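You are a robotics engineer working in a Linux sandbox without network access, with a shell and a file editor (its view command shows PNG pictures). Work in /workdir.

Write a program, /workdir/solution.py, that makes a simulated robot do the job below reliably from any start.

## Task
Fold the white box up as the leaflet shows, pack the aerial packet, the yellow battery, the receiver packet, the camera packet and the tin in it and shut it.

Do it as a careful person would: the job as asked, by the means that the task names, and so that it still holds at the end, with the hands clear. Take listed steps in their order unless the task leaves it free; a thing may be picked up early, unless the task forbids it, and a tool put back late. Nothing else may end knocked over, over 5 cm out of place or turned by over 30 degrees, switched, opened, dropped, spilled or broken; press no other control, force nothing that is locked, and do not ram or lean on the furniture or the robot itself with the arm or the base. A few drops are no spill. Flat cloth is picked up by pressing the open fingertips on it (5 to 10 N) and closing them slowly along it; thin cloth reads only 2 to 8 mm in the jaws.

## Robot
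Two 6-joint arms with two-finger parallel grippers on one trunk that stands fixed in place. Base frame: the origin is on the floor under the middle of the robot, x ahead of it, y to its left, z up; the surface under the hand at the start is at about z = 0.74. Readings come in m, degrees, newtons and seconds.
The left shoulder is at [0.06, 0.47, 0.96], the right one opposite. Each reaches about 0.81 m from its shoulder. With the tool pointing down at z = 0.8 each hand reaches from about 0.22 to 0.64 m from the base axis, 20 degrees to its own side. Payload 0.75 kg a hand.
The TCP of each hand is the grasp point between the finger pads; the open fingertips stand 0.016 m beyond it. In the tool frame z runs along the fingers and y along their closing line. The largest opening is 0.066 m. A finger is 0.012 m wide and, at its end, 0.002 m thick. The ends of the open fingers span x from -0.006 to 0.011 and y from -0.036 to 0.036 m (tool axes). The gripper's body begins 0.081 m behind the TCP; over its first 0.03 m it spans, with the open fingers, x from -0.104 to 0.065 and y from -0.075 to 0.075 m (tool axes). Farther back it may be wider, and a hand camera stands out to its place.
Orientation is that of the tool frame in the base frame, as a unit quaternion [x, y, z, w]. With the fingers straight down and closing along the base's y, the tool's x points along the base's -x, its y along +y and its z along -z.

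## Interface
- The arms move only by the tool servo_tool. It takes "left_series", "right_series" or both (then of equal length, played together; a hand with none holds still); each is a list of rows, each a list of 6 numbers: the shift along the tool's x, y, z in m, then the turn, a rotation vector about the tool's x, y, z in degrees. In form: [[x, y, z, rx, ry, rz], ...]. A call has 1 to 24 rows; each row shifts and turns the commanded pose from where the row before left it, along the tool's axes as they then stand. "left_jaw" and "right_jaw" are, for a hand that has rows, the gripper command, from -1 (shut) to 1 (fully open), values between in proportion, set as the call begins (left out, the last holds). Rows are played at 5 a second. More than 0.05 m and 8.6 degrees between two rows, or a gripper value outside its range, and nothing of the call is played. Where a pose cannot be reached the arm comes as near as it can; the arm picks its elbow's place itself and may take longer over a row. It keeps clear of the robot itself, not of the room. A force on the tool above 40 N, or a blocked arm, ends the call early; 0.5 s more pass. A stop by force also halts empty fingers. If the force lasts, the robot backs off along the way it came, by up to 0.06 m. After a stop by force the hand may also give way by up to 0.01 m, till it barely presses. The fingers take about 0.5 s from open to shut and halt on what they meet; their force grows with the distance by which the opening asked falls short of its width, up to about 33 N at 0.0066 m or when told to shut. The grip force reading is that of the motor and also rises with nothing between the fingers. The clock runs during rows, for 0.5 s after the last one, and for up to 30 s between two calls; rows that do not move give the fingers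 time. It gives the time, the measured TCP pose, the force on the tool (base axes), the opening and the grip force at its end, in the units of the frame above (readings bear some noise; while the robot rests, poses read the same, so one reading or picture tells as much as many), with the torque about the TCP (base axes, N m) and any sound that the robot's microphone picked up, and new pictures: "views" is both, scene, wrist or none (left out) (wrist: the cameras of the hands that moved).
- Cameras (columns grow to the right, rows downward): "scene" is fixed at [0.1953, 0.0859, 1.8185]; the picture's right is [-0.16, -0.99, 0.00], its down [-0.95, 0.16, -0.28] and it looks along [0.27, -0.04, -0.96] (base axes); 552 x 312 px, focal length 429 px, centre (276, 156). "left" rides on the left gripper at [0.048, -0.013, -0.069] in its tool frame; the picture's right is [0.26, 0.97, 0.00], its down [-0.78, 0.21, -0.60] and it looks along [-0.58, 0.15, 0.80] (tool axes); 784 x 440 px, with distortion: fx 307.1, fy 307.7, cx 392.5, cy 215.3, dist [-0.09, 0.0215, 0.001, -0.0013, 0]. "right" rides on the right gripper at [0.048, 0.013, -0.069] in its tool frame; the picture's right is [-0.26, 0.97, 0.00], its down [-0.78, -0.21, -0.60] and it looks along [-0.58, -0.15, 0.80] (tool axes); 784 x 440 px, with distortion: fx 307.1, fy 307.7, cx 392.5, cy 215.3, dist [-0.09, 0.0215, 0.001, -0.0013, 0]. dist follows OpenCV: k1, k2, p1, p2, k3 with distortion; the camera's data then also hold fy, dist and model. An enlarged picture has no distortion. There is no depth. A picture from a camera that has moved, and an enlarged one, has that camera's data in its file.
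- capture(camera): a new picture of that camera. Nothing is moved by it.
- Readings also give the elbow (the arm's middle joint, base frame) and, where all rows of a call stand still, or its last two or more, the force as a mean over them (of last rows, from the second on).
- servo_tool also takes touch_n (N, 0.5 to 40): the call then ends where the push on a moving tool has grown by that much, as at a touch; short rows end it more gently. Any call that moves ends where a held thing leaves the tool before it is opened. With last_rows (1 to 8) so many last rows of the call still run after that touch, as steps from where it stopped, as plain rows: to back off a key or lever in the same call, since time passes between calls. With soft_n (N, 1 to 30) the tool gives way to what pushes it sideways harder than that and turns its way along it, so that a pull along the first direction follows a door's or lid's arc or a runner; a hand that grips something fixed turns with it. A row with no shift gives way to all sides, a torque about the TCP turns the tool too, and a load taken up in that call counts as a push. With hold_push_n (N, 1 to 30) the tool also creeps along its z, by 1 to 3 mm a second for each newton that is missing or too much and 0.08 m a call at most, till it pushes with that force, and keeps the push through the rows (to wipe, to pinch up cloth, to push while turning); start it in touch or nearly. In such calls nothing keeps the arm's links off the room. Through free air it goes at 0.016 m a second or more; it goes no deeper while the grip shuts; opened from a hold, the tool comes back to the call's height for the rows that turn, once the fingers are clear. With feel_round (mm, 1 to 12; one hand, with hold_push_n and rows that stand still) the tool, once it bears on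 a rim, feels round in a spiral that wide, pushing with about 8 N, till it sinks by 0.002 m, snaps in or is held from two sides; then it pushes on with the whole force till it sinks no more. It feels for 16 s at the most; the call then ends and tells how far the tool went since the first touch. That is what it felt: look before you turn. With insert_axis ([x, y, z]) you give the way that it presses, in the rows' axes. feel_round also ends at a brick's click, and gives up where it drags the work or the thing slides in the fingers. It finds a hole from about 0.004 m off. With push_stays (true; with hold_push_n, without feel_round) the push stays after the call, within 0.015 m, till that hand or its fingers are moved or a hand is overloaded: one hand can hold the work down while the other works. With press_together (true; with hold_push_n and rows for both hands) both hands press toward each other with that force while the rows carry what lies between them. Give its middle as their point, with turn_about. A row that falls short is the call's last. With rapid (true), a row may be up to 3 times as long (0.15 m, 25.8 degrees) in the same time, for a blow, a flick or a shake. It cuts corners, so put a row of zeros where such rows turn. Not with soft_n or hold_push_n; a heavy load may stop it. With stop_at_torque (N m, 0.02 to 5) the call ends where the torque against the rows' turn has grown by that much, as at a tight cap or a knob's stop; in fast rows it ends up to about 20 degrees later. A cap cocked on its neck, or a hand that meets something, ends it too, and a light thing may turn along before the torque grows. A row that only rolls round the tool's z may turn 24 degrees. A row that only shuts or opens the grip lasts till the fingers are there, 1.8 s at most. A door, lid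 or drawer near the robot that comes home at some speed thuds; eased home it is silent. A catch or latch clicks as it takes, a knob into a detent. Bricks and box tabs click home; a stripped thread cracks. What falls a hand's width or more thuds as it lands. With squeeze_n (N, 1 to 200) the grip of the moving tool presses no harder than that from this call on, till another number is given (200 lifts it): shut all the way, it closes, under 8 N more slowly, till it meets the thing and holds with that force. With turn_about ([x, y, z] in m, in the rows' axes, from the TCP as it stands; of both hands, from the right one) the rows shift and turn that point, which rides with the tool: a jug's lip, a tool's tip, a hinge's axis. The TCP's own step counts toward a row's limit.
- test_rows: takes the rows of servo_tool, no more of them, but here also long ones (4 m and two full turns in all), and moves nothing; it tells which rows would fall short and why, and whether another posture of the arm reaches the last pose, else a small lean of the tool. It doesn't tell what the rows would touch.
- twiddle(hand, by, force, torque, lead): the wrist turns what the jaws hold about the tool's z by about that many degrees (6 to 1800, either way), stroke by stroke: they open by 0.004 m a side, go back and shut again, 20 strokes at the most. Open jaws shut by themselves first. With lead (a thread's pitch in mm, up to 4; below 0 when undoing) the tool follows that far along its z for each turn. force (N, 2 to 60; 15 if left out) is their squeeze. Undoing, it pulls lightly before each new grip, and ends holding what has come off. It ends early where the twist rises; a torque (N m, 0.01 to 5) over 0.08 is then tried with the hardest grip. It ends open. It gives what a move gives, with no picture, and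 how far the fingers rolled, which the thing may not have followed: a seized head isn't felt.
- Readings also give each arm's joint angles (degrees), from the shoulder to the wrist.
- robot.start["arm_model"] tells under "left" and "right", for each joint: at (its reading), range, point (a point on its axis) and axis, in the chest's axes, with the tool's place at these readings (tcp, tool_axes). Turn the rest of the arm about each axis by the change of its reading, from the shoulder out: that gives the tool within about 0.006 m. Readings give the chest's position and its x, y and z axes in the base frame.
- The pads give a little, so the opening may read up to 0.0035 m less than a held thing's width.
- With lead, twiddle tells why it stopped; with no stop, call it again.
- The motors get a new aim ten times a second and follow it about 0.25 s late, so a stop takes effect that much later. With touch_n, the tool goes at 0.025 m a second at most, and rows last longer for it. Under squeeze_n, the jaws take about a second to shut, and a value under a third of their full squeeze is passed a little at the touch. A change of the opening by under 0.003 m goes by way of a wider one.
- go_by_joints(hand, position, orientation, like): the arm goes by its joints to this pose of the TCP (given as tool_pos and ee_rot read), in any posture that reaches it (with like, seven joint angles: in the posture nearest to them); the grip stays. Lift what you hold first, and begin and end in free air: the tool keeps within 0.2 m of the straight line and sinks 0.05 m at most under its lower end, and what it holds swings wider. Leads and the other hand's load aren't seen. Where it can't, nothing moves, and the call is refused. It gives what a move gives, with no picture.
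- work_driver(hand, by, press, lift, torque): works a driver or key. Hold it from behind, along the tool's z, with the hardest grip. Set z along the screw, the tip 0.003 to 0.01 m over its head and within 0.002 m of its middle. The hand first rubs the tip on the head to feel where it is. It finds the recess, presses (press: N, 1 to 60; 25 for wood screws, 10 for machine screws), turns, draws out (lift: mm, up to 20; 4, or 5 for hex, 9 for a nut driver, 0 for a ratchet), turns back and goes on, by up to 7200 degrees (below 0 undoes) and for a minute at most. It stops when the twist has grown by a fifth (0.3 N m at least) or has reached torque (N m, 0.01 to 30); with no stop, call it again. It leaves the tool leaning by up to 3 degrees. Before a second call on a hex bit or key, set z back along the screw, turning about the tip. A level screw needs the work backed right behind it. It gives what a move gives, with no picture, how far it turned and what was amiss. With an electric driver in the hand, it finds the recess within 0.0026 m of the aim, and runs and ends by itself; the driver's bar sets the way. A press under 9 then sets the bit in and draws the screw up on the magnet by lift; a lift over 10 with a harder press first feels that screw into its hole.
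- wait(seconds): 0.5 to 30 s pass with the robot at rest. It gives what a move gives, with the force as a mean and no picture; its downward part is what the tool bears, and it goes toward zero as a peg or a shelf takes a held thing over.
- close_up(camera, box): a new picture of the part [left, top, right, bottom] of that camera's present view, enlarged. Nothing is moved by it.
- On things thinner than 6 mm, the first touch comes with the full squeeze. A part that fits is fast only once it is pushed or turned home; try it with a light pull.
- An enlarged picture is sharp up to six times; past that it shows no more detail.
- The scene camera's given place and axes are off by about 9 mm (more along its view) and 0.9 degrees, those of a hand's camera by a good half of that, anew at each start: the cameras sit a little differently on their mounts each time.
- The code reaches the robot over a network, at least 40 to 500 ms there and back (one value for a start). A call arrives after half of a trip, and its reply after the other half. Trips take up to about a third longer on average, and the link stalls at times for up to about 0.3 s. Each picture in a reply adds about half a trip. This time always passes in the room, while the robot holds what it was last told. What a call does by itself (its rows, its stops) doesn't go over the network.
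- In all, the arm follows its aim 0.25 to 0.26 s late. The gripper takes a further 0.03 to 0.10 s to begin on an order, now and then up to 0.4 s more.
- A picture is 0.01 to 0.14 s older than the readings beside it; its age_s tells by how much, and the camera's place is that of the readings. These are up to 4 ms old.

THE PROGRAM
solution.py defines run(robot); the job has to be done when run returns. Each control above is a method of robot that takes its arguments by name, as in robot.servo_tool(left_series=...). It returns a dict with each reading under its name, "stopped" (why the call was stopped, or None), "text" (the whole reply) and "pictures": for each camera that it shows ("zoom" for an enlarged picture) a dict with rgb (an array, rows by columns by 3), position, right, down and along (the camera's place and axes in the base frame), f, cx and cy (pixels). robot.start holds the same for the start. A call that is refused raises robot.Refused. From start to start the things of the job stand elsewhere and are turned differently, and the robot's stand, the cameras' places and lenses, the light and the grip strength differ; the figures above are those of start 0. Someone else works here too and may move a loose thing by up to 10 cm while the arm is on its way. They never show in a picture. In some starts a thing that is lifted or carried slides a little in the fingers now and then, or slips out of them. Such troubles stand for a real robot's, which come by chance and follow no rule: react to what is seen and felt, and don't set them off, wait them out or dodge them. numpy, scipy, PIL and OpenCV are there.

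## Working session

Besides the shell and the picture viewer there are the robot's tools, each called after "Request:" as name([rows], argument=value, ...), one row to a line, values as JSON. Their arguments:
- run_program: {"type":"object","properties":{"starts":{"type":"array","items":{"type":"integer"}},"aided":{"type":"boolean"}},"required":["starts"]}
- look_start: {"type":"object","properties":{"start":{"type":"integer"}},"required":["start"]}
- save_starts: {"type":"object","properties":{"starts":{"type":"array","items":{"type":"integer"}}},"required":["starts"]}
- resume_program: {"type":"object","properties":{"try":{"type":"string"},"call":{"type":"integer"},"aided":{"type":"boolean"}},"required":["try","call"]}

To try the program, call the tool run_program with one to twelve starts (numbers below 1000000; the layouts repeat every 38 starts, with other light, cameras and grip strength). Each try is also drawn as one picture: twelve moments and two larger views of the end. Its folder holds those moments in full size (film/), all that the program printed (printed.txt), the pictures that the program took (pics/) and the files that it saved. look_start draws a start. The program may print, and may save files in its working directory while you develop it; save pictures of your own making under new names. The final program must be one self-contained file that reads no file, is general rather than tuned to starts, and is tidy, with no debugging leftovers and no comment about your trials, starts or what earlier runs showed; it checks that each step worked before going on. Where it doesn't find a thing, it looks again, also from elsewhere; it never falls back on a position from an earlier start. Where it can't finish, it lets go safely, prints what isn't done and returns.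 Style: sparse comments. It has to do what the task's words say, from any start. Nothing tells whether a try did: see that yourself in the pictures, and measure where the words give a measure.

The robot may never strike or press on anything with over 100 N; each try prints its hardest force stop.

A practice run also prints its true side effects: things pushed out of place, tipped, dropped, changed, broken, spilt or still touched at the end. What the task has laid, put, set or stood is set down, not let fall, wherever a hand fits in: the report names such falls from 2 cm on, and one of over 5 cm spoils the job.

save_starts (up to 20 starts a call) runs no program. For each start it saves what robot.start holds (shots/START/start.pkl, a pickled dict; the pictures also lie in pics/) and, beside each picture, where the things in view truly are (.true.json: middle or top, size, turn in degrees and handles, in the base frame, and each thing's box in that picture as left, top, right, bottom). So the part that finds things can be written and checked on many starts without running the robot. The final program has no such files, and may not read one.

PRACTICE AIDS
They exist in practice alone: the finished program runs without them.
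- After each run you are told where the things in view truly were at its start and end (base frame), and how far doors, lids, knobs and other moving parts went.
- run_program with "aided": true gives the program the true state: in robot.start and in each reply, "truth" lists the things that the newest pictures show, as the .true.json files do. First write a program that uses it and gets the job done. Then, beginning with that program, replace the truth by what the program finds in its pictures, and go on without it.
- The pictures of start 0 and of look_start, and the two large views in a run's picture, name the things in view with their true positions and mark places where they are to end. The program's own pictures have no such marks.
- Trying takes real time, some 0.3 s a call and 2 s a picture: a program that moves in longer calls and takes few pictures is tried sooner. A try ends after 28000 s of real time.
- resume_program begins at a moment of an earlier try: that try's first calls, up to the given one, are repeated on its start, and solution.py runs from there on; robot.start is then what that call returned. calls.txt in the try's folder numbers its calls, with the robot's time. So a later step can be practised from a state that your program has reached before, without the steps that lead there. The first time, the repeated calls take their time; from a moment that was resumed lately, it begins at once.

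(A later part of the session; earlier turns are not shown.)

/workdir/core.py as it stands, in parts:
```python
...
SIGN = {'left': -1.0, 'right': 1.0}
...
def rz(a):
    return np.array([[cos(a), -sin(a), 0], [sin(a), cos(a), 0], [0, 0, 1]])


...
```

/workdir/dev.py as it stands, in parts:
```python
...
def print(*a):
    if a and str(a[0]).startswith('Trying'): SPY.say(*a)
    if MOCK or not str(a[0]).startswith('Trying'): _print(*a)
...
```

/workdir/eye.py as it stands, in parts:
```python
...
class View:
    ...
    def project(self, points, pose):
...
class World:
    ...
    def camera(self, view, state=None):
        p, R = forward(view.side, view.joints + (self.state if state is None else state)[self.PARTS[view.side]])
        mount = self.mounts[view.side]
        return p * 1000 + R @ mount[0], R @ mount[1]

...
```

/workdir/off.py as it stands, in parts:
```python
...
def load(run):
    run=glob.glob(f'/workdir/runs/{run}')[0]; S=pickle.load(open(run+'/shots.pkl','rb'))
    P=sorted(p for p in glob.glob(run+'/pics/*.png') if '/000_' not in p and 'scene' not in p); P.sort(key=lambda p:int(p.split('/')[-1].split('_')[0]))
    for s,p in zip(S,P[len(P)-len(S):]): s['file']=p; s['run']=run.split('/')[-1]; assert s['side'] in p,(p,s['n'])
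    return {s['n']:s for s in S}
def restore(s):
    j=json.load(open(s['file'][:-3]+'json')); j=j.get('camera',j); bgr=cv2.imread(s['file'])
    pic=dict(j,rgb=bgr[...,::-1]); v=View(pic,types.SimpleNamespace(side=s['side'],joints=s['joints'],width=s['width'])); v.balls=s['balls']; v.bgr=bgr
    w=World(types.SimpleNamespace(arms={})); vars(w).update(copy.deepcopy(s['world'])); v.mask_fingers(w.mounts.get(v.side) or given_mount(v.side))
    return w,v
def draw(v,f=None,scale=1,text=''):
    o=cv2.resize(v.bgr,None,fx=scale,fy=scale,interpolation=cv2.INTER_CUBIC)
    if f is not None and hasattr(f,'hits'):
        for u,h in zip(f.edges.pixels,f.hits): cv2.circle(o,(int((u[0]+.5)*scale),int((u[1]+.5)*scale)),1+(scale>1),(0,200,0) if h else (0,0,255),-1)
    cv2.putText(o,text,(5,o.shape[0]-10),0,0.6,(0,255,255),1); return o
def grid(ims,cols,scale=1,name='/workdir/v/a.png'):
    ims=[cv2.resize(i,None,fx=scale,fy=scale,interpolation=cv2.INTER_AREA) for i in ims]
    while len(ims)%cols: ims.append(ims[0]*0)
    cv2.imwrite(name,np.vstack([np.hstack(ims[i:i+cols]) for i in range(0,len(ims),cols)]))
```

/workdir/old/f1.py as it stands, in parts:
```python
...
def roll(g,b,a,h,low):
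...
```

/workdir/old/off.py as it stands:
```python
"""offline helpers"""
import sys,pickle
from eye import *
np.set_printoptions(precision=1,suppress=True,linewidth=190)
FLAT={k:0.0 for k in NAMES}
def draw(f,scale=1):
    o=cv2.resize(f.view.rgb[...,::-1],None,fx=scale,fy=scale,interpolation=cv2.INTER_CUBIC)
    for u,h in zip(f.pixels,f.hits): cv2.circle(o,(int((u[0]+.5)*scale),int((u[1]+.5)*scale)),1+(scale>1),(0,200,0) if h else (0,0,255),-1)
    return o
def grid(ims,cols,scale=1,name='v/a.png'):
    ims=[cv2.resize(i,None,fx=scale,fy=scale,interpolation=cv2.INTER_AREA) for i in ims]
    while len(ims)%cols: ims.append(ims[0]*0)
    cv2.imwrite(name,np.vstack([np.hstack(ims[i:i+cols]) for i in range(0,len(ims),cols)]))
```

```bash
cd /workdir && cat eye.py box.py
```

```text
from box import *

# ---------------------------------------------------------------- seeing

# Colours as log(red / green) and log(green / blue), counted from the table's.
COLOURS = {'table': (0, 0), 'tape': (0.1, 0.07), 'white': (-0.2, -0.3), 'slate': (-0.42, -0.5),
           'aerial packet': (0.73, -0.35), 'yellow battery': (-0.08, 0.6), 'receiver packet': (0.32, 0.28),
           'camera packet': (-0.64, -0.8), 'tin': (-1.1, 0.17)}


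class View:
    """A hand camera's picture and its lens. Poses of cameras are in millimetres."""

    def __init__(self, picture, arm):
        self.side, self.joints, self.width = arm.side, arm.joints, arm.width
        self.soft = cv2.GaussianBlur(picture['rgb'].astype(np.float32), (0, 0), 0.7)
        self.focal = np.array([picture['f'], picture.get('fy', picture['f'])])
        self.centre = np.array([picture['cx'], picture['cy']]) - 0.5
        self.dist = np.array(picture.get('dist', np.zeros(5)), float)
        self.open = np.ones(self.soft.shape[:2], np.uint8)

    def project(self, points, pose):
        d = (points - pose[0]) @ pose[1]
        x, y = np.moveaxis(d[..., :2] / np.maximum(d[..., 2:], 1e-3), -1, 0)
        k1, k2, p1, p2, _ = self.dist
        r = np.minimum(x * x + y * y, 4)
        g = 1 + k1 * r + k2 * r * r
        bent = np.stack([x * g + 2 * p1 * x * y + p2 * (r + 2 * x * x), y * g + p1 * (r + 2 * y * y) + 2 * p2 * x * y], -1)
        return self.centre + self.focal * bent

    def on_level(self, pixel, pose, height):
        K = np.array([[self.focal[0], 0, self.centre[0]], [0, self.focal[1], self.centre[1]], [0, 0, 1]])
        ray = pose[1] @ np.r_[cv2.undistortPoints(np.array([[pixel]], float), K, self.dist)[0, 0], 1]
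        return pose[0] + ray * (height - pose[0][2]) / ray[2]

    def mask_fingers(self, mount):
        for s in (-1, 1):
            corners = [(x, s * (self.width * 500 + y), 17 - d) for d in np.linspace(0, 75, 16)
                       for x in (-3 - 0.37 * d, 9 + 0.22 * d) for y in (0.1 * min(d, 35) - 1, 3 + 0.46 * d)]
            outline = np.clip(self.project(np.array(corners), mount), -3000, 3000).astype(np.int32)
            cv2.fillConvexPoly(self.open, cv2.convexHull(outline), 0)
        self.open = cv2.erode(self.open, np.ones((7, 7), np.uint8), borderValue=0)

    @staticmethod
    def sample(image, pixels):
        at = np.clip(np.round(pixels), 0, np.array(image.shape[1::-1]) - 1).astype(int)
        return image[at[..., 1], at[..., 0]]

    def shows(self, pixels):
        return self.sample(self.open, pixels) > 0

    def chroma(self):
        return -np.diff(np.log(self.soft + 10) + 0.15 * np.square(np.maximum(self.soft - 190, 0) / 55), axis=2)

    def table_colour(self):
        """The chroma of the brown that prevails in the picture."""
        chroma = self.chroma()
        return np.median(chroma[(chroma > [0.08, 0.15]).all(2) & (self.soft[..., 0] > 50)], axis=0)

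    def masks(self, tint):
        chroma = self.chroma() - tint
        nearest = np.argmin([np.square(chroma - np.float32(c)).sum(2) for c in COLOURS.values()], axis=0)
        masks = {name: (nearest == i) & (self.soft.max(2) > 20) for i, name in enumerate(COLOURS)}
        masks['table'] |= masks['tape']
        masks['white'] &= self.soft[..., 2] > 1.1 * np.median(self.soft[..., 2][masks['table']])
        return masks

    def across(self, points, along, out, pose):
        """Pixels of edge points, the unit normals there, and how a point's shift moves it along its normal."""
        uv = self.project(points, pose)
        slopes = np.stack([self.project(points + 0.05 * e, pose) - uv for e in np.eye(3)], -1) / 0.05
        t = np.einsum('nij,nj->ni', slopes, along)
        n = np.c_[t[:, 1], -t[:, 0]] / (np.linalg.norm(t, axis=1)[:, None] + 1e-9)
        n *= np.sign(np.einsum('ni,nij,nj->n', n, slopes, out))[:, None]
        return uv, n, np.einsum('ni,nij->nj', n, slopes)

    def profiles(self, uv, n, reach):
        at = (uv[:, None] + np.arange(-reach, reach + 1)[None, :, None] * n[:, None]).astype(np.float32)
        return cv2.remap(self.soft, at[..., 0], at[..., 1], cv2.INTER_LINEAR, borderMode=cv2.BORDER_REPLICATE)


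def peak(score, slope):
    """Per row: the best column, refined on the slope and counted from the middle, and its score."""
    i = np.arange(len(score))
    k = np.clip(score.argmax(1), 2, score.shape[1] - 3)
    k = k - 1 + np.stack([slope[i, k + d] for d in (-1, 0, 1)], 1).argmax(1)
    a, b, c = (slope[i, k + d] for d in (-1, 0, 1))
    return k - score.shape[1] // 2 + np.clip(0.5 * (a - c) / np.minimum(a - 2 * b + c, -1e-6), -1, 1), score.max(1)


def solve(J, miss, weight, prior, offset):
    """One step of weighted least squares against a prior's precision; also the covariance that is left."""
    cover = np.linalg.inv(J.T @ (J * weight[:, None]) + prior)
    return cover @ (J.T @ (weight * miss) - prior @ offset), cover


def given_mount(side):
    s = SIGN[side]
    return np.array([47.8, 12.7 * s, -68.8]), frame([-0.5767, -0.1532 * s, 0.8025], np.array([-0.2562 * s, 0.9666, 0]))


def find_mount(view):
    """The hand camera's pose in the tool frame, from the outline of the fingers, after the number of points that fit it."""
    given, width = given_mount(view.side), view.width
    points, along, out = [], [], []
    for y in (-1, 1):
        for start, way, length, normal in (((-0.4, 0, 15.8), (1, 0, 0), 7, Z), ((-2.6, 0.2, 13.8), (-0.37, 0.1, -1), 20, -X),
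                                           ((8.9, 3.4, 11.8), (0.2, 0.455, -1), 18, X)):
            way = np.array(way) * [1, y, 1]
            points += [np.multiply(start, [1, y, 1]) + [0, y * width * 500, 0] + t * way for t in np.linspace(0, length, 8)]
            along += [way] * 8
            out += [normal] * 8
    points, along, out = np.array(points), np.array(along), np.array(out)
    best, prior = (0, given), np.diag(np.array([5, 4, 6, 0.003, 0.003, 0.005]) ** -2)
    for guess in ((0, 0, 0), (6, 0, 0), (-6, 0, 0), (0, 0, 8), (0, 0, -8)):
        x = np.r_[guess, 0.0, 0, 0]
        for reach in (35, 25, 15, 10, 6, 4, 4):
            pose = given[0] + x[:3], rexp(x[3:]) @ given[1]
            uv, n, g = view.across(points, along, out, pose)
            grey = view.profiles(uv, n, reach + 2).mean(2)
            miss, score = peak(np.log((grey[:, 4:] + 12) / (grey[:, :-4] + 12)), grey[:, 3:-1] - grey[:, 1:-3])
            J, loose = np.c_[-g, np.cross(g, points - pose[0])], max(0.4, reach / 4 - 1)
            x += solve(J, miss, (score > 0.3) / (loose ** 2 + miss ** 2), prior, x)[0]
        hits = ((score > 0.3) & (abs(miss) < 0.8)).sum()
        best = max(best, (hits, (given[0] + x[:3], rexp(x[3:]) @ given[1])), key=lambda c: c[0])
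    return best


NAMES = list(PANELS)


def cut_edges():
    """Points along the blank's cut edges: panel number (twice), place, direction and outward normal."""
    shapes = {name: np.array(panel[3], np.float32) for name, panel in PANELS.items()}
    rows = []
    for i, (name, shape) in enumerate(shapes.items()):
        joined = [shapes[k] for k in PANELS if PANELS[k][0] == name or PANELS[name][0] == k]
        for a, b in zip(shape.astype(float), np.roll(shape, -1, 0).astype(float)):
            length = np.linalg.norm(b - a)
            t = (b - a) / length
            n = np.array([t[1], -t[0]])
            n *= -cv2.pointPolygonTest(shape, tuple((a + b) / 2 + 0.5 * n), False)
            count = int(length / 5)
            for k in range(count if length > 8 else 0):
                p = a + t * (2 + (length - 4) * (k + 0.5) / count)
                if all(cv2.pointPolygonTest(other, tuple(p + 0.5 * n), True) < -0.7 for other in joined):
                    rows.append([i, i, *p, 0, *t, 0, *n, 0])
    rows += [[0, 0, s * x, y, 0, 1, 0, 0, 0, out, 0] for s in (-1, 1) for x in range(42, 72, 7) for y, out in ((-77.7, 1), (-73, -1))]
    return rows + [[0, 0, s * x, -75.3, 0, 0, 1, 0, s * out, 0, 0] for s in (-1, 1) for x, out in ((37.6, 1), (74.4, -1))]


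def crease_edges():
    """The same for either side of each crease, with the number of the panel beyond it in second place."""
    rows = []
    for i, (parent, crease, out, outline) in list(enumerate(PANELS.values()))[1:]:
        along, corners = np.cross(Z, out), np.c_[outline, np.zeros(len(outline))] - [*crease, 0]
        span = corners[corners @ out < 1] @ along
        for t in np.arange(span.min() + 4, span.max() - 3, 7):
            for pair, way in (((i, NAMES.index(parent)), -out), ((NAMES.index(parent), i), out)):
                rows.append([*pair, *([*crease, 0] + t * along + 0.5 * way), *along, *way])
    return rows


EDGES = np.array(cut_edges() + crease_edges())


def carried(name):
    """The panels that turn with this one."""
    return [name] + [k for child in NAMES if PANELS[child][0] == name for k in carried(child)]


def among(owner, names):
    return np.isin(owner, [NAMES.index(k) for name in names for k in carried(name)])


def outline_masks():
    masks = np.zeros((len(NAMES), 540, 320), np.uint8)
    for mask, name in zip(masks, NAMES):
        cv2.fillPoly(mask, [np.round(np.array(PANELS[name][3]) + [160, 200]).astype(np.int32)], 1)
    return masks


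MASKS = outline_masks()


def hidden(points, eye, frames, owners=None):
    """Which points lie behind a panel other than their owners, seen from the eye."""
    covered = np.zeros(len(points), bool)
    for i, (R, p) in enumerate(frames):
        a, b = (eye - p) @ R, (points - p) @ R
        for face in (0.2, CARD - 0.2):
            t = (face - a[2]) / (b[:, 2] - a[2] + 1e-9)
            hit = np.clip(np.round(a[:2] + t[:, None] * (b[:, :2] - a[:2]) + [160, 200]), 0, [319, 539]).astype(int)
            covered |= (t > 0) & (t < 0.995) & (MASKS[i, hit[:, 1], hit[:, 0]] > 0) & (owners is None or (owners != i).all(1))
    return covered


class Edges:
    """The points of the box's cut edges and outline that a camera should see, for given crease angles."""

    def __init__(self, view, pose, angles, balls, skip=()):
        self.view, self.pose, self.frames = view, pose, [panel_frame(name, angles) for name in NAMES]
        owners, (flat, along, out) = EDGES[:, :2].astype(int), np.split(EDGES[:, 2:], 3, axis=1)
        owner, beyond = owners.T
        turns, shifts = (np.array([f[k] for f in self.frames]) for k in (0, 1))
        R = turns[owner]
        points = np.einsum('nij,nj->ni', R, flat) + shifts[owner]
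        far = np.linalg.norm(points - pose[0], axis=1)
        facing, next_facing = ((((pose[0] - points) * turns[k, :, 2]).sum(1) - CARD / 2) / far for k in (owner, beyond))
        points += CARD * (facing > -0.12)[:, None] * R[:, :, 2]
        out = np.where(abs(facing[:, None]) < 0.12, -Z, out)
        shown = ((points - pose[0]) @ pose[1][:, 2] > 0.45 * far) & view.shows(view.project(points, pose)) & ~among(owner, skip)
        shown &= (owner == beyond) | (facing < -0.15) & (next_facing > 0.03)
        shown[shown] = ~hidden(points[shown], pose[0], self.frames, owners[shown]) & ~behind(points[shown], pose[0], balls)
        self.points, self.owner = points[shown], owner[shown]
        along, out = (np.einsum('nij,nj->ni', R[shown], v[shown]) for v in (along, out))
        self.pixels, self.normals, self.slopes = view.across(self.points, along, out, pose)

    def jacobian(self, moves, names):
        """How the points move across their edges with the camera's moves and with these creases."""
        J = [np.c_[-self.slopes, np.cross(self.slopes, self.points - self.pose[0])] @ moves]
        for name in names:
            R, p = self.frames[NAMES.index(name)]
            axis, pivot = R @ np.cross(PANELS[name][2], Z), R @ [*PANELS[name][1], CARD / 2] + p
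            J.append(np.radians((np.cross(axis, self.points - pivot) * self.slopes).sum(1) * among(self.owner, [name]))[:, None])
        return np.hstack(J)

    def measure(self, loose):
        """How far across each edge white card meets brown or, on top of the box, a dark gap; and whether it does."""
        reach = int(2.2 * loose.max()) + 1
        v = self.view.profiles(self.pixels, self.normals, reach + 3) + 6
        blue, brown = v[..., 2], np.log(v[..., 0] / v[..., 2])
        outer = np.maximum(brown[:, 6:], brown[:, 5:-1])
        slope = (blue[:, 2:-4] - blue[:, 4:-2]) / (blue[:, :-6] + blue[:, 6:])
        edge = (outer - brown[:, :-6] > 0.2) & (blue[:, :-6] > 45) & (blue[:, :-6] > 1.25 * blue[:, 5:-1]) & (v[:, 5:-1, 0] > 40)
        edge |= (self.points[:, 2:] > 30) & (blue[:, :-6] > 80) & (blue[:, :-6] > 2.2 * blue[:, 4:-2])
        near = np.exp(-0.125 * (np.arange(-reach, reach + 1) / loose[:, None]) ** 2)
        miss, score = peak(np.where(edge & (near > 0.5), np.minimum(slope, 0.25), 0) * near, slope)
        return miss, score > 0.05

    def support(self, loose=2.5):
        """How well the picture bears these edges out; here a sharp step of any kind counts for something."""
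        if len(self.points) < 8:
            return 0
        miss, found = self.measure(np.full(len(self.points), loose))
        v = np.log(self.view.profiles(self.pixels, self.normals, 5)[..., 2] + 12)
        step = (abs(v[:, 2:] - v[:, :-2]) * np.exp(-0.5 * (np.arange(-4, 5) / loose) ** 2)).max(1)
        sharp = np.clip((step - 0.08) / 0.15, 0, 1) * (self.points[:, 2] > 8)
        return (np.maximum(found * np.exp(-0.5 * (miss / loose) ** 2), 0.7 * sharp) - 0.3).sum()


class Fit:
    """Fits the box's edges to a picture.

    place(x) is the camera's pose in the box frame after a change x of some unknowns, whose covariance is cover;
    doubt gives the spread of each crease angle that is to be found as well; guess is a camera pose to begin from."""

    def __init__(self, view, place, cover, angles, doubt, balls, guess=None, skip=()):
        self.angles, self.free = dict(angles), list(doubt)
        n = len(cover)
        before = np.diag(np.r_[np.zeros(n), np.square([doubt[k] for k in self.free])])
        before[:n, :n] = cover
        prior, x = np.linalg.inv(before), np.zeros(len(before))
        self.share, self.count, self.good = 0, 0, False
        for scale in (() if guess is None else (None,) * 3) + (1, 1, 0.7, 0.5, 0.3, 0.2, 0.1, 0.05, 0, 0):
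            self.pose = place(x[:n])
            if scale in (None, 1):
                moves = np.array([np.r_[p - self.pose[0], rlog(R @ self.pose[1].T)]
                                  for p, R in map(place, x[:n] + np.eye(n) * 0.01)]).T / 0.01
            self.edges = edges = Edges(view, self.pose, self.angles, balls, skip)
            if len(edges.points) < 8:
                return
            J = edges.jacobian(moves, self.free)
            if scale is None:
                miss = ((view.project(edges.points, guess) - edges.pixels) * edges.normals).sum(1)
                x += solve(J, miss, np.full(len(J), 0.002), prior, x)[0]
                continue
            spread = np.sqrt(((J @ before) * J).sum(1))
            loose = np.hypot(np.minimum(scale * spread, 20 if guess is None else 10 * scale), 1.5)
            miss, found = edges.measure(loose)
            step = np.zeros(len(x))
            for _ in range(4):
                step, after = solve(J, miss, 0.3 * found / ((0.45 * loose) ** 2 + (miss - J @ step) ** 2), prior, x)
            x += step
            self.angles.update({k: angles[k] + v for k, v in zip(self.free, x[n:])})
        self.hits = found & (abs(miss - J @ step) < 1.5)
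        self.share, self.count = self.hits.mean(), self.hits.sum()
        self.good = self.share > 0.3 and self.count > 10
        self.change, self.cover = x[:n], after[:n, :n]


def behind(points, eye, balls):
    """Which points lie behind one of the balls, seen from the eye."""
    sight, centres = points - eye, balls[:, :3] - eye
    t = np.clip(sight @ centres.T / np.square(sight).sum(1)[:, None], 0, 1)
    return (np.linalg.norm(t[..., None] * sight[:, None] - centres, axis=2) < balls[:, 3]).any(1)


CELL = 4
GRID = np.stack(np.meshgrid(np.arange(0, 900, CELL), np.arange(-700, 700, CELL), [TABLE * 1000], indexing='ij'), -1)[:, :, 0]
WITHIN = (abs(GRID[..., 0] - 400) < 180) & (abs(GRID[..., 1]) < 280)


def from_above(view, pose, mask):
    """A mask of the picture, laid on the table."""
    pixels = view.project(GRID, pose)
    return view.sample(mask, pixels) & view.shows(pixels) & ((GRID - pose[0]) @ pose[1][:, 2] > 0)


def outlines(angles):
    """Each panel's corners in the box frame."""
    frames = {name: panel_frame(name, angles) for name in NAMES}
    return {name: np.array([(x, y, CARD / 2) for x, y in PANELS[name][3]]) @ R.T + p for name, (R, p) in frames.items()}


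def match_outline(white, brown, shapes, eye, centre, yaws):
    """The place and turn at which the shapes, seen from the eye, part white from brown best."""
    best, half = (-np.inf, None), 90
    signed = white.astype(np.float32) - brown
    for yaw in yaws:
        mask = np.zeros((2 * half + 1,) * 2, np.float32)
        for shape in shapes:
            corners = shape @ rz(yaw).T + centre
            corners = eye + (corners - eye) * ((centre[2] - eye[2]) / (corners[:, 2] - eye[2]))[:, None]
            cv2.fillPoly(mask, [np.round((corners - centre)[:, 1::-1] / CELL + half).astype(np.int32)], 1)
        score = cv2.filter2D(signed, -1, mask - cv2.GaussianBlur(mask, (0, 0), 4), borderType=cv2.BORDER_CONSTANT)
        score -= cv2.filter2D(brown.astype(np.float32), -1, 0.05 * mask, borderType=cv2.BORDER_CONSTANT)
        i = np.unravel_index(np.where(WITHIN, score, -np.inf).argmax(), score.shape)
        best = max(best, (score[i], np.r_[GRID[i][:2], yaw]), key=lambda c: c[0])
    return best[1]


SIZES = {'aerial packet': (96, 24, 22), 'yellow battery': (64, 30, 21), 'receiver packet': (54, 38, 20),
         'camera packet': (48, 36, 22), 'tin': (43, 43, 22)}
BEARINGS = np.array([(cos(a), sin(a)) for a in range(0, 360, 15)])


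class Thing:
    """One of the things to pack: its middle (mm, base frame), the turn of its length, and its size as it lies."""

    def __init__(self, name, centre, yaw, size):
        self.name, self.centre, self.yaw, self.size = name, np.array(centre, float), yaw, np.array(size, float)
        self.round = name == 'tin' and size[0] == size[1]

    def corners(self):
        flat = BEARINGS if self.round else [(1, 1), (-1, 1), (-1, -1), (1, -1)]
        return np.array([(x, y, z) for z in (-1, 1) for x, y in flat]) * self.size / 2 @ rz(self.yaw).T + self.centre

    def edges(self):
        top = np.split(self.corners(), 2)[1]
        return top if self.round else np.linspace(top, np.roll(top, 1, 0), 10)[1:].reshape(-1, 3)

    def covers(self, point):
        return (abs((point - self.centre) @ rz(self.yaw))[:2] < self.size[:2] / 2).all()


def fit_thing(name, view, pose, outline, level):
    """The thing whose outline comes nearest to a patch of its colour, and the misfit in millimetres."""
    length, width, height = SIZES[name]
    extent = (outline @ BEARINGS.T).max(0)
    best = (np.inf, None)
    for handicap, size in ((0, (length, width, height)), (0.7, (length, height, width))):
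        middle = view.on_level(outline.mean(0), pose, level + size[2] / 2)
        scale = (middle - pose[0]) @ pose[1][:, 2] / view.focal[0]

        def misses(x):
            corners = Thing(name, middle + [x[0], x[1], 0], x[2], size).corners()
            return np.r_[((view.project(corners, pose) @ BEARINGS.T).max(0) + x[3] - extent) * scale, x[3] * scale]

        def evenness(yaw):
            miss = misses([0, 0, yaw, 0])[:-1]
            return np.square(miss + np.roll(miss, len(miss) // 2)).sum()

        found = least_squares(misses, [0, 0, min(range(0, 180, 12), key=evenness), 0], diff_step=0.01, max_nfev=20)
        thing = Thing(name, middle + [*found.x[:2], 0], found.x[2], size)
        best = min(best, (handicap + math.sqrt(np.square(found.fun).mean()), thing), key=lambda c: c[0])
    return best


class World:
    """What is known of the arms' joint offsets, the box's place and angles, and the things around it."""

    PARTS = {'left': slice(0, 6), 'right': slice(6, 12)}

    def __init__(self, rig):
        self.rig = rig
        self.state = np.r_[np.zeros(12), 400, 0, 0]
        self.cover = np.diag(np.square([0.7, 0.7, 0.7, 2.5, 2, 2.5] * 2 + [1, 1, 1]))
        self.angles = dict.fromkeys(NAMES, 0.0)
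        self.mirror = np.eye(3)
        self.mounts, self.clearest, self.tints, self.things = {}, {}, {}, {}

    @property
    def place(self):
        return self.state[12:]

    @property
    def origin(self):
        return np.r_[self.place[:2], TABLE * 1000]

    @property
    def R(self):
        return rz(self.place[2]) @ self.mirror

    def to_base(self, points):
        return self.origin + np.asarray(points, float) @ self.R.T

    def to_box(self, points):
        return (points - self.origin) @ self.R

    def loosen(self, shift, turn):
        """The box may have moved by about so many millimetres and degrees."""
        self.cover[12:, 12:] += np.diag(np.square([shift, shift, turn]))

    def camera(self, view, state=None):
        p, R = forward(view.side, view.joints + (self.state if state is None else state)[self.PARTS[view.side]])
        mount = self.mounts[view.side]
        return p * 1000 + R @ mount[0], R @ mount[1]

    def in_box(self, pose, place):
        turn = self.mirror @ rz(place[2]).T
        return turn @ (pose[0] - [*place[:2], TABLE * 1000]), turn @ pose[1]

    def fit(self, view, doubt=None, angles=None, guess=None, skip=()):
        def place(x):
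            state = self.state + x[:15]
            p, R = self.camera(view, state)
            return self.in_box((p + x[15:18], rexp(np.radians(x[18:])) @ R), state[12:])

        cover = np.diag(np.square([0] * 15 + [0.7] * 3 + [0.25] * 3))
        cover[:15, :15] = self.cover
        return Fit(view, place, cover, {**self.angles, **(angles or {})}, doubt or {}, self.other_hand(view), guess, skip)

    def other_hand(self, view):
        return np.c_[self.to_box(1000 * view.balls[:, :3]), 1000 * view.balls[:, 3]]

    def scan(self, view, options):
        """The fit for the best of some options for crease angles; those near what was expected count a little more."""
        def surprise(angles):
            return 0.08 * sum(abs(angles[name] - self.angles[name]) for name in names)

        names, balls = list(options[0]), self.other_hand(view)
        fixed = self.fit(view, skip=names)
        if fixed.count < 30:
            fixed = self.fit(view, dict.fromkeys(names, 4))
        options = options + [{name: self.angles[name] for name in names}]
        best = sorted(options, key=lambda o: surprise(o) - Edges(view, fixed.pose, {**self.angles, **o}, balls).support())[:3]
        fits = [self.fit(view, dict.fromkeys(names, 3), option, fixed.pose) for option in best]
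        return max(fits, key=lambda fit: fit.edges.support(1.5) - surprise(fit.angles))

    def accept(self, fit):
        self.state, self.cover = self.state + fit.change[:15], fit.cover[:15, :15]
        self.angles.update(fit.angles)
        for side, arm in self.rig.arms.items():
            arm.correct(self.state[self.PARTS[side]])

    def search(self, view):
        """Where the box seems to lie in a wide view, whatever was thought before."""
        pose, masks = self.camera(view), view.masks(self.tints[view.side])
        shapes = [shape @ self.mirror for shape in outlines(self.angles).values()]
        white, brown = (from_above(view, pose, masks[k]) for k in ('white', 'table'))
        rough = match_outline(white, brown, shapes, pose[0], self.origin, range(-90, 90, 6))
        return match_outline(white, brown, shapes, pose[0], np.r_[rough[:2], TABLE * 1000], rough[2] + np.arange(-4, 5, 2))

    def footprint(self, place, margin):
        """The cells of the table within a margin of the box, if it lay at this place."""
        mask = np.ones(GRID.shape[:2], np.uint8)
        for shape in outlines(self.angles).values():
            corners = (shape @ (rz(place[2]) @ self.mirror).T)[:, :2] + place[:2] - GRID[0, 0, :2]
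            cv2.fillPoly(mask, [np.round(corners[:, ::-1] / CELL).astype(np.int32)], 0)
        return cv2.distanceTransform(mask, cv2.DIST_L2, 5) * CELL < margin

    def leaflet_foot(self, view):
        """Points (base frame) of the near edge of what is white behind the flat blank."""
        white = from_above(view, self.camera(view), view.masks(self.tints[view.side])['white'])
        white &= ~self.footprint(self.place, 18) & (GRID[..., 0] > 470) & (abs(GRID[..., 1]) < 450)
        white = cv2.morphologyEx(white.astype(np.uint8), cv2.MORPH_OPEN, np.ones((3, 3), np.uint8))
        _, labels, stats, _ = cv2.connectedComponentsWithStats(white)
        white = (white > 0) & (stats[labels, cv2.CC_STAT_AREA] > 150)
        columns = np.flatnonzero(white.any(0))
        return GRID[white.argmax(0)[columns], columns, :2]

    def spot_things(self, view):
        """The things that show whole in a picture."""
        pose, masks, seen = self.camera(view), view.masks(self.tints[view.side]), {}
        for name in SIZES:
            mask = cv2.morphologyEx(masks[name].astype(np.uint8), cv2.MORPH_OPEN, np.ones((2, 2), np.uint8), anchor=(0, 0))
            mask = masks[name] & (cv2.dilate(mask, np.ones((3, 3), np.uint8)) > 0)
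            count, labels, stats, _ = cv2.connectedComponentsWithStats(cv2.dilate(mask.astype(np.uint8), np.ones((5, 5), np.uint8)))
            fits = []
            for i in 1 + np.argsort(-stats[1:, cv2.CC_STAT_AREA])[:3]:
                outline = cv2.convexHull(np.argwhere(mask & (labels == i))[:, ::-1].astype(np.int32))[:, 0].astype(float)
                if cv2.contourArea(outline.astype(np.float32)) > 150 and view.shows(outline).all():
                    x, y, _ = self.to_box(view.on_level(outline.mean(0), pose, TABLE * 1000 + 12))
                    fits.append(fit_thing(name, view, pose, outline, TABLE * 1000 + CARD * (abs(x) < 100 and -80 < y < 280)))
            fits = [f for f in fits if min(np.linalg.norm(f[1].centre - 1000 * p) for p in SHOULDER.values()) < 800]
            misfit, thing = min(fits, key=lambda c: c[0], default=(np.inf, None))
            if misfit < 2.6:
                seen[name] = thing
        return seen
from core import *

# ---------------------------------------------------------------- the box
# Its frame: origin under the middle of the floor, y toward the lid, z up; millimetres.

CARD = 3.0
X, Y, Z = np.eye(3)


def both(half):
    return half + [(-x, y) for x, y in half[::-1]]


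def blank():
    """Each panel: its parent, a point of its crease, its outward direction and its outline in the flat."""
    panels = {
        'floor': (None, None, None, both([(101.5, -81.7), (101.5, 81.6)])),
        'front': ('floor', (0, -81.7), -Y, both([(103.1, -81.7), (103.1, -129.6)])),
        'rim': ('front', (0, -129.6), -Y, both([(99, -129.6), (98.6, -136.5)])),
        'inner': ('rim', (0, -136.5), -Y, both([(98.6, -136.5), (96, -182.7), (73.4, -182.7), (71.5, -185.6),
                                                (40.5, -185.6), (38.7, -182.7)])),
        'back': ('floor', (0, 81.6), Y, both([(101.9, 81.6), (101.9, 129.6)])),
        'lid': ('back', (0, 129.6), Y, both([(97.9, 129.6), (97.9, 282.6)])),
        'flap': ('lid', (0, 282.6), Y, both([(92.7, 282.6), (80.8, 322.8)]))}
    for s, name in ((-1, 'near'), (1, 'far')):
        for part, parent, crease, out, outline in (
                ('side', 'floor', (101.5, 0), s * X, [(101.5, -78.3), (149.7, -78.3), (149.7, 78.3), (101.5, 78.3)]),
                ('front ear', name + ' side', (0, -78.3), -Y,
                 [(105.1, -78.3), (105.1, -138.4), (138, -138.4), (147.8, -118.5), (147.8, -78.3)]),
                ('back ear', name + ' side', (0, 78.3), Y,
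                 [(105.1, 78.3), (105.1, 133.7), (138, 133.7), (147.8, 113.6), (147.8, 78.3)]),
                ('wing', 'lid', (97.1, 0), s * X, [(97.1, 136.6), (105.6, 138), (113.1, 142.6), (120.8, 151.2),
                                                  (129.1, 164.1), (137.4, 180.1), (137.4, 260.8), (97.1, 276.6)])):
            panels[name + ' ' + part] = (parent, (s * crease[0], crease[1]), out, [(s * x, y) for x, y in outline])
    return panels


PANELS = blank()


def spin(axis, angle):
    return rexp(unit(axis) * math.radians(angle))


def panel_frame(name, angles):
    """Turn and shift that take a panel from the flat blank to its folded place."""
    parent, crease, out, _ = PANELS[name]
    if parent is None:
        return np.eye(3), np.zeros(3)
    R, p = panel_frame(parent, angles)
    Q = spin(np.cross(out, Z), angles[name])
    pivot = np.array([*crease, CARD / 2])
    return R @ Q, p + R @ (pivot - Q @ pivot)
```

```bash
cd /workdir && cat > t12.py <<'E'
from off import *
import re
T={}
for run in sorted(glob.glob('runs/0[56]*')):
    try: S=pickle.load(open(run+'/shots.pkl','rb'))
    except Exception: continue
    k=int(run.split('start')[1])%38
    if not (isinstance(S,list) and S and isinstance(S[0],dict) and 'truth' in S[0]): continue
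    for s in S:
        for t in s['truth'] or []:
            if t['name'] in ('leaflet','parcel') and t['name'] not in T.setdefault(k,{}): T[k][t['name']]=np.r_[np.array(t['centre'][:2])*1000,t['yaw']]
pickle.dump(T,open('cal/obst.pkl','wb'))
print({k:list(v) for k,v in sorted(T.items()) if len(v)<2})
ims=[]
for k in (28,32,12,15,26,33,5,36,1,7,17,25):
    im=cv2.imread(f'shots/{k}/pics/000_scene.png'); cv2.putText(im,str(k),(5,20),0,0.7,(0,255,255),2); ims.append(im)
grid(ims,3,0.95)
E
python3 t12.py
```

```text
Traceback (most recent call last):
  File "/workdir/t12.py", line 11, in <module>
    if t['name'] in ('leaflet','parcel') and t['name'] not in T.setdefault(k,{}): T[k][t['name']]=np.r_[np.array(t['centre'][:2])*1000,t['yaw']]
       ~^^^^^^^^
TypeError: string indices must be integers, not 'str'
```

View /workdir/v/a.png

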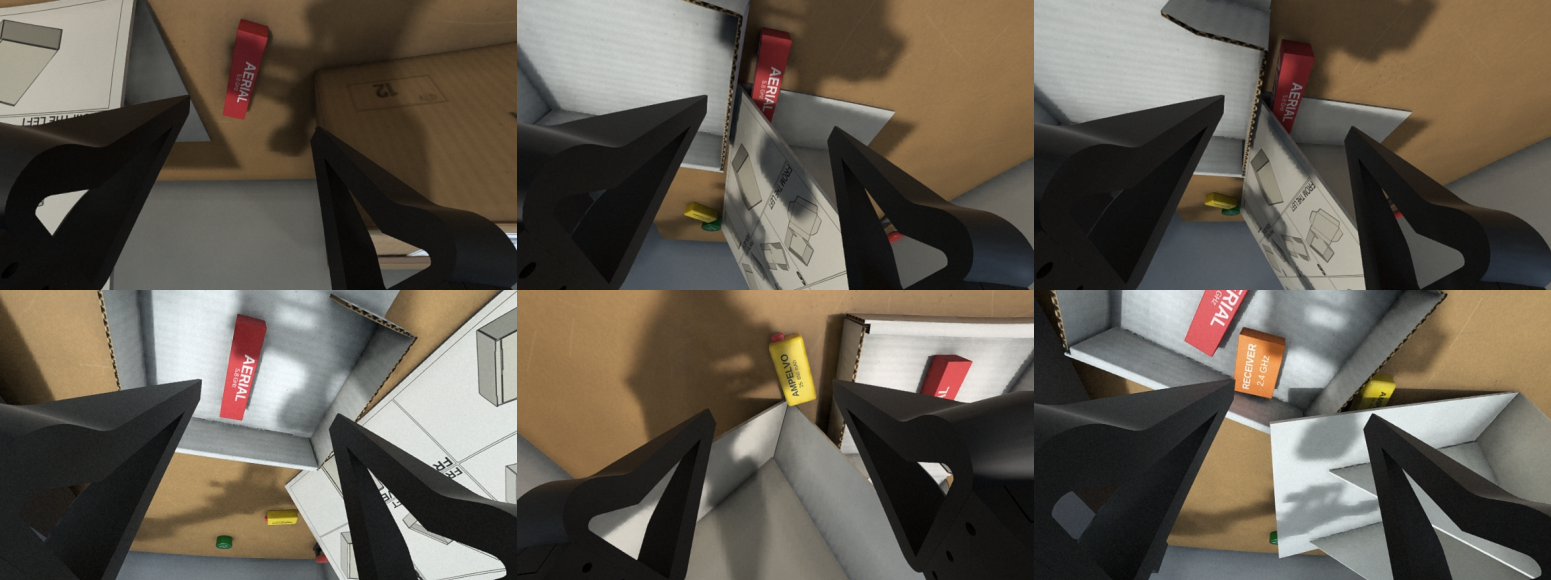

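```bash
cd /workdir && sed -i "s/for t in s\['truth'\] or \[\]:/for t in s['truth'] if isinstance(s['truth'],list) else []:/" t12.py && python3 t12.py
```

```text
{0: ['parcel'], 3: ['parcel'], 4: ['leaflet'], 6: ['parcel'], 7: ['parcel'], 9: ['parcel'], 10: ['parcel'], 11: ['parcel'], 12: ['parcel'], 14: ['parcel'], 16: ['parcel'], 17: ['parcel'], 18: ['parcel'], 19: ['leaflet'], 21: ['parcel'], 23: ['parcel'], 24: ['parcel'], 25: ['parcel'], 33: ['parcel'], 35: ['parcel'], 36: ['parcel'], 37: ['parcel']}
```

View /workdir/v/a.png

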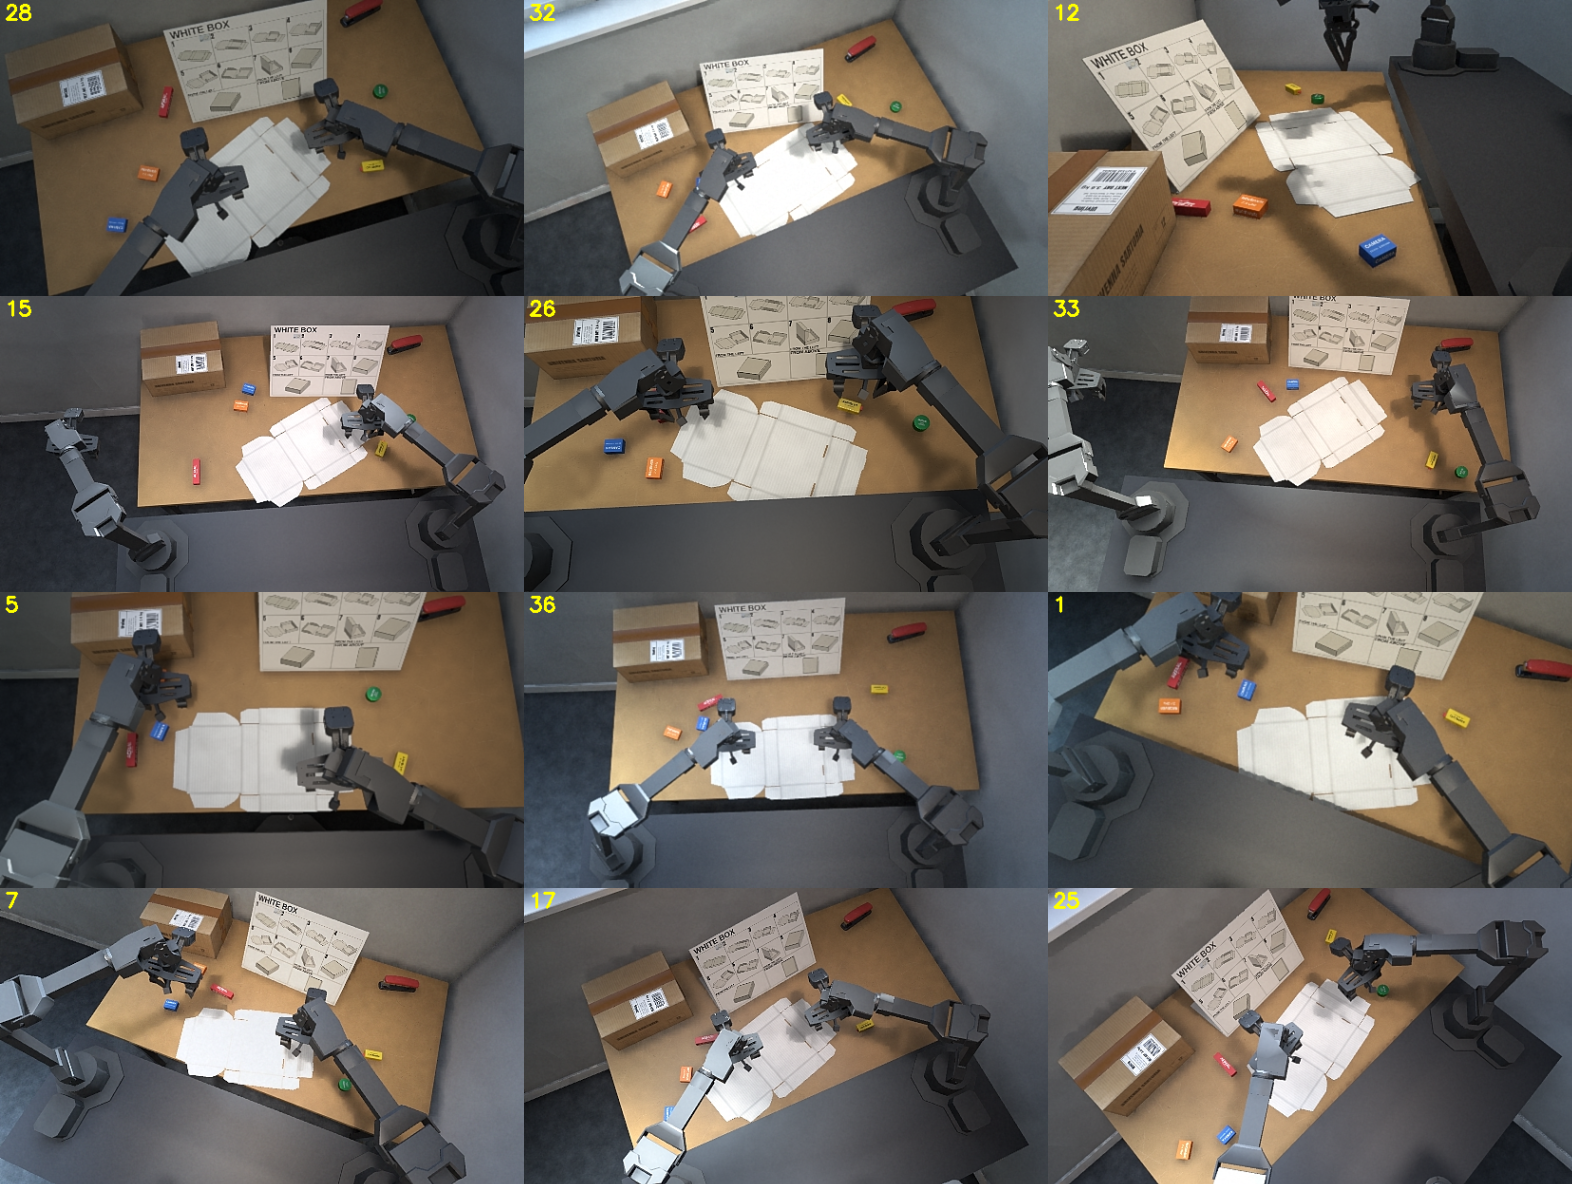

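```bash
cd /workdir && cat > t13.py <<'E'
from off import *
ims=[]
for r in ('063_start28','063_start32','063_start15','062_start26'):
    S=load(r)
    L=[s for s in S.values() if s['caller'][-1]=='wide_view' and s['n']<60]
    print(r,[(s['n'],s['side'],s['caller'][0]) for s in L])
    pick=[s for s in L if s['side']=='left'][:2]+[s for s in L if s['side']=='right'][:1]
    for s in pick:
        w,v=restore(s); ims.append(draw(v,None,1,f"{r} {s['n']} {s['side']}")); print(w.camera(v)[0] if v.side in w.mounts else '')
grid(ims,3,0.66)
E
python3 t13.py
```

```text
063_start28 [(5, 'right', 'calibrate'), (19, 'left', 'calibrate'), (32, 'left', 'search'), (36, 'right', 'search')]

[ 381.3  358.7 1155.7]

063_start32 [(5, 'right', 'calibrate'), (19, 'left', 'calibrate'), (32, 'left', 'search'), (36, 'right', 'search'), (40, 'left', 'search'), (44, 'right', 'search')]

[ 381.4  359.1 1156.3]

063_start15 [(5, 'right', 'calibrate'), (18, 'left', 'calibrate'), (31, 'left', 'search'), (35, 'right', 'search'), (39, 'left', 'search')]

[ 381.5  359.  1156.2]

062_start26 [(5, 'right', 'calibrate'), (19, 'left', 'calibrate'), (32, 'left', 'search'), (36, 'right', 'search'), (40, 'left', 'search')]

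[ 382.   358.5 1160. ]
```

View /workdir/v/a.png

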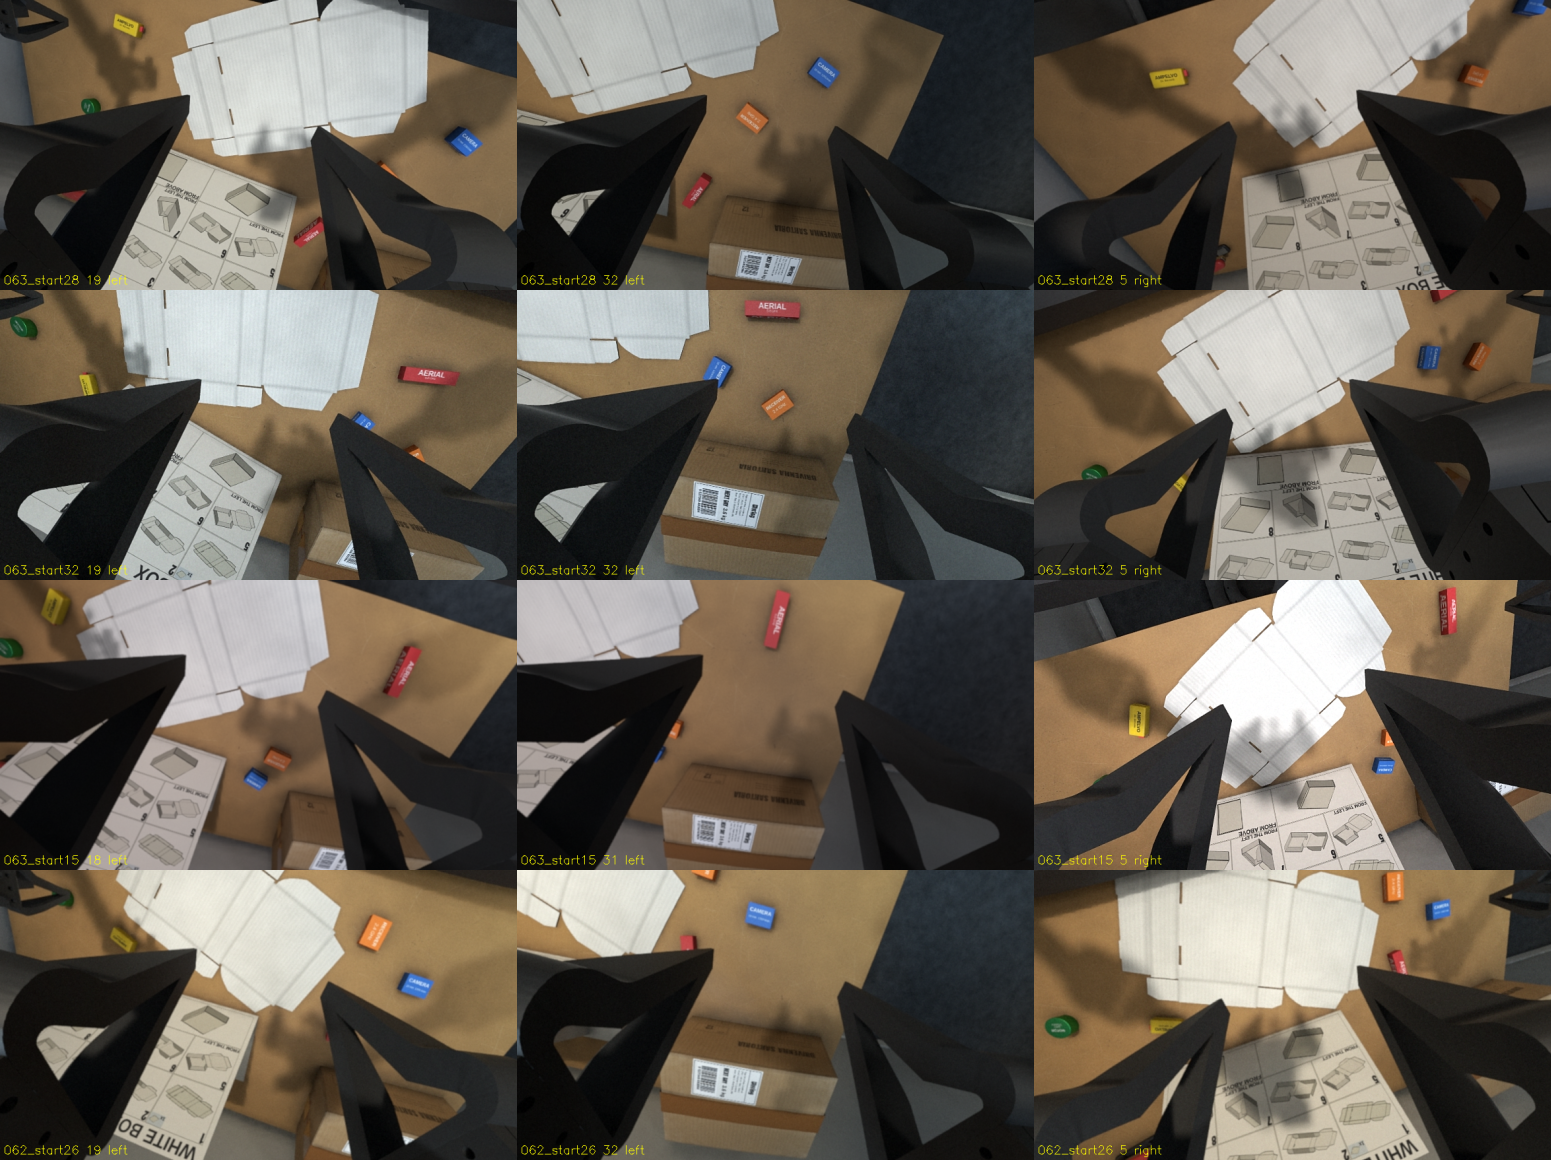

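```bash
cd /workdir && cat > t14.py <<'E'
from off import *
T=pickle.load(open('cal/obst.pkl','rb'))
def views_of(r):
    S=load(r); L=[s for s in S.values() if s['caller'][-1]=='wide_view']
    first=next(s for s in L if s['caller'][0]=='search'); w,_=restore(first)
    cal=[[s for s in L if s['n']<first['n'] and s['side']==k][-1] for k in SIGN]
    sea=[next(s for s in L if s['n']>=first['n'] and s['side']==k) for k in SIGN]
    out=[]
    for s in cal+sea:
        s=dict(s,world=first['world']); out.append(restore(s)[1])
    return w,out
def runs():
    R={}
    for r in sorted(glob.glob('runs/05[6-9]*')+glob.glob('runs/06*')):
        try:
            S=pickle.load(open(r+'/shots.pkl','rb'))
            if S[0]['n']<10: R[int(r.split('start')[1])%38]=r[5:]
        except Exception: pass
    return R
if __name__=='__main__':
    R=runs(); print(len(R)); ims=[]
    for k in (28,32,26):
        w,V=views_of(R[k]); x,y,a=T[k]['leaflet']; Q=rz(a+90)
        for v in V[:3]:
            o=v.bgr.copy(); pose=w.camera(v)
            for lean,col in ((20,(0,0,255)),(25,(0,255,0)),(30,(255,0,0))):
                c=np.array([(-96.5,-210,0),(-96.5,210,0),(-96.5+265*math.tan(math.radians(lean)),210,265),(-96.5+265*math.tan(math.radians(lean)),-210,265)])@Q.T+[x,y,740]
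                for p in v.project(np.linspace(c,np.roll(c,1,0),30).reshape(-1,3),pose): cv2.circle(o,tuple(int(round(u)) for u in p),1,col,-1)
            x2,y2,a2=T[k]['parcel']; c=np.array([(-110,-150,0),(-110,150,0),(110,150,0),(110,-150,0)])@rz(a2+90).T+[x2,y2,740]
            P=np.vstack([np.linspace(c+h*Z,np.roll(c,1,0)+h*Z,20).reshape(-1,3) for h in (0,150)])
            for p in v.project(P,pose): cv2.circle(o,tuple(int(round(u)) for u in p),1,(0,255,255),-1)
            ims.append(o)
    grid(ims,3,0.66)
E
python3 t14.py
```

```text
38
```

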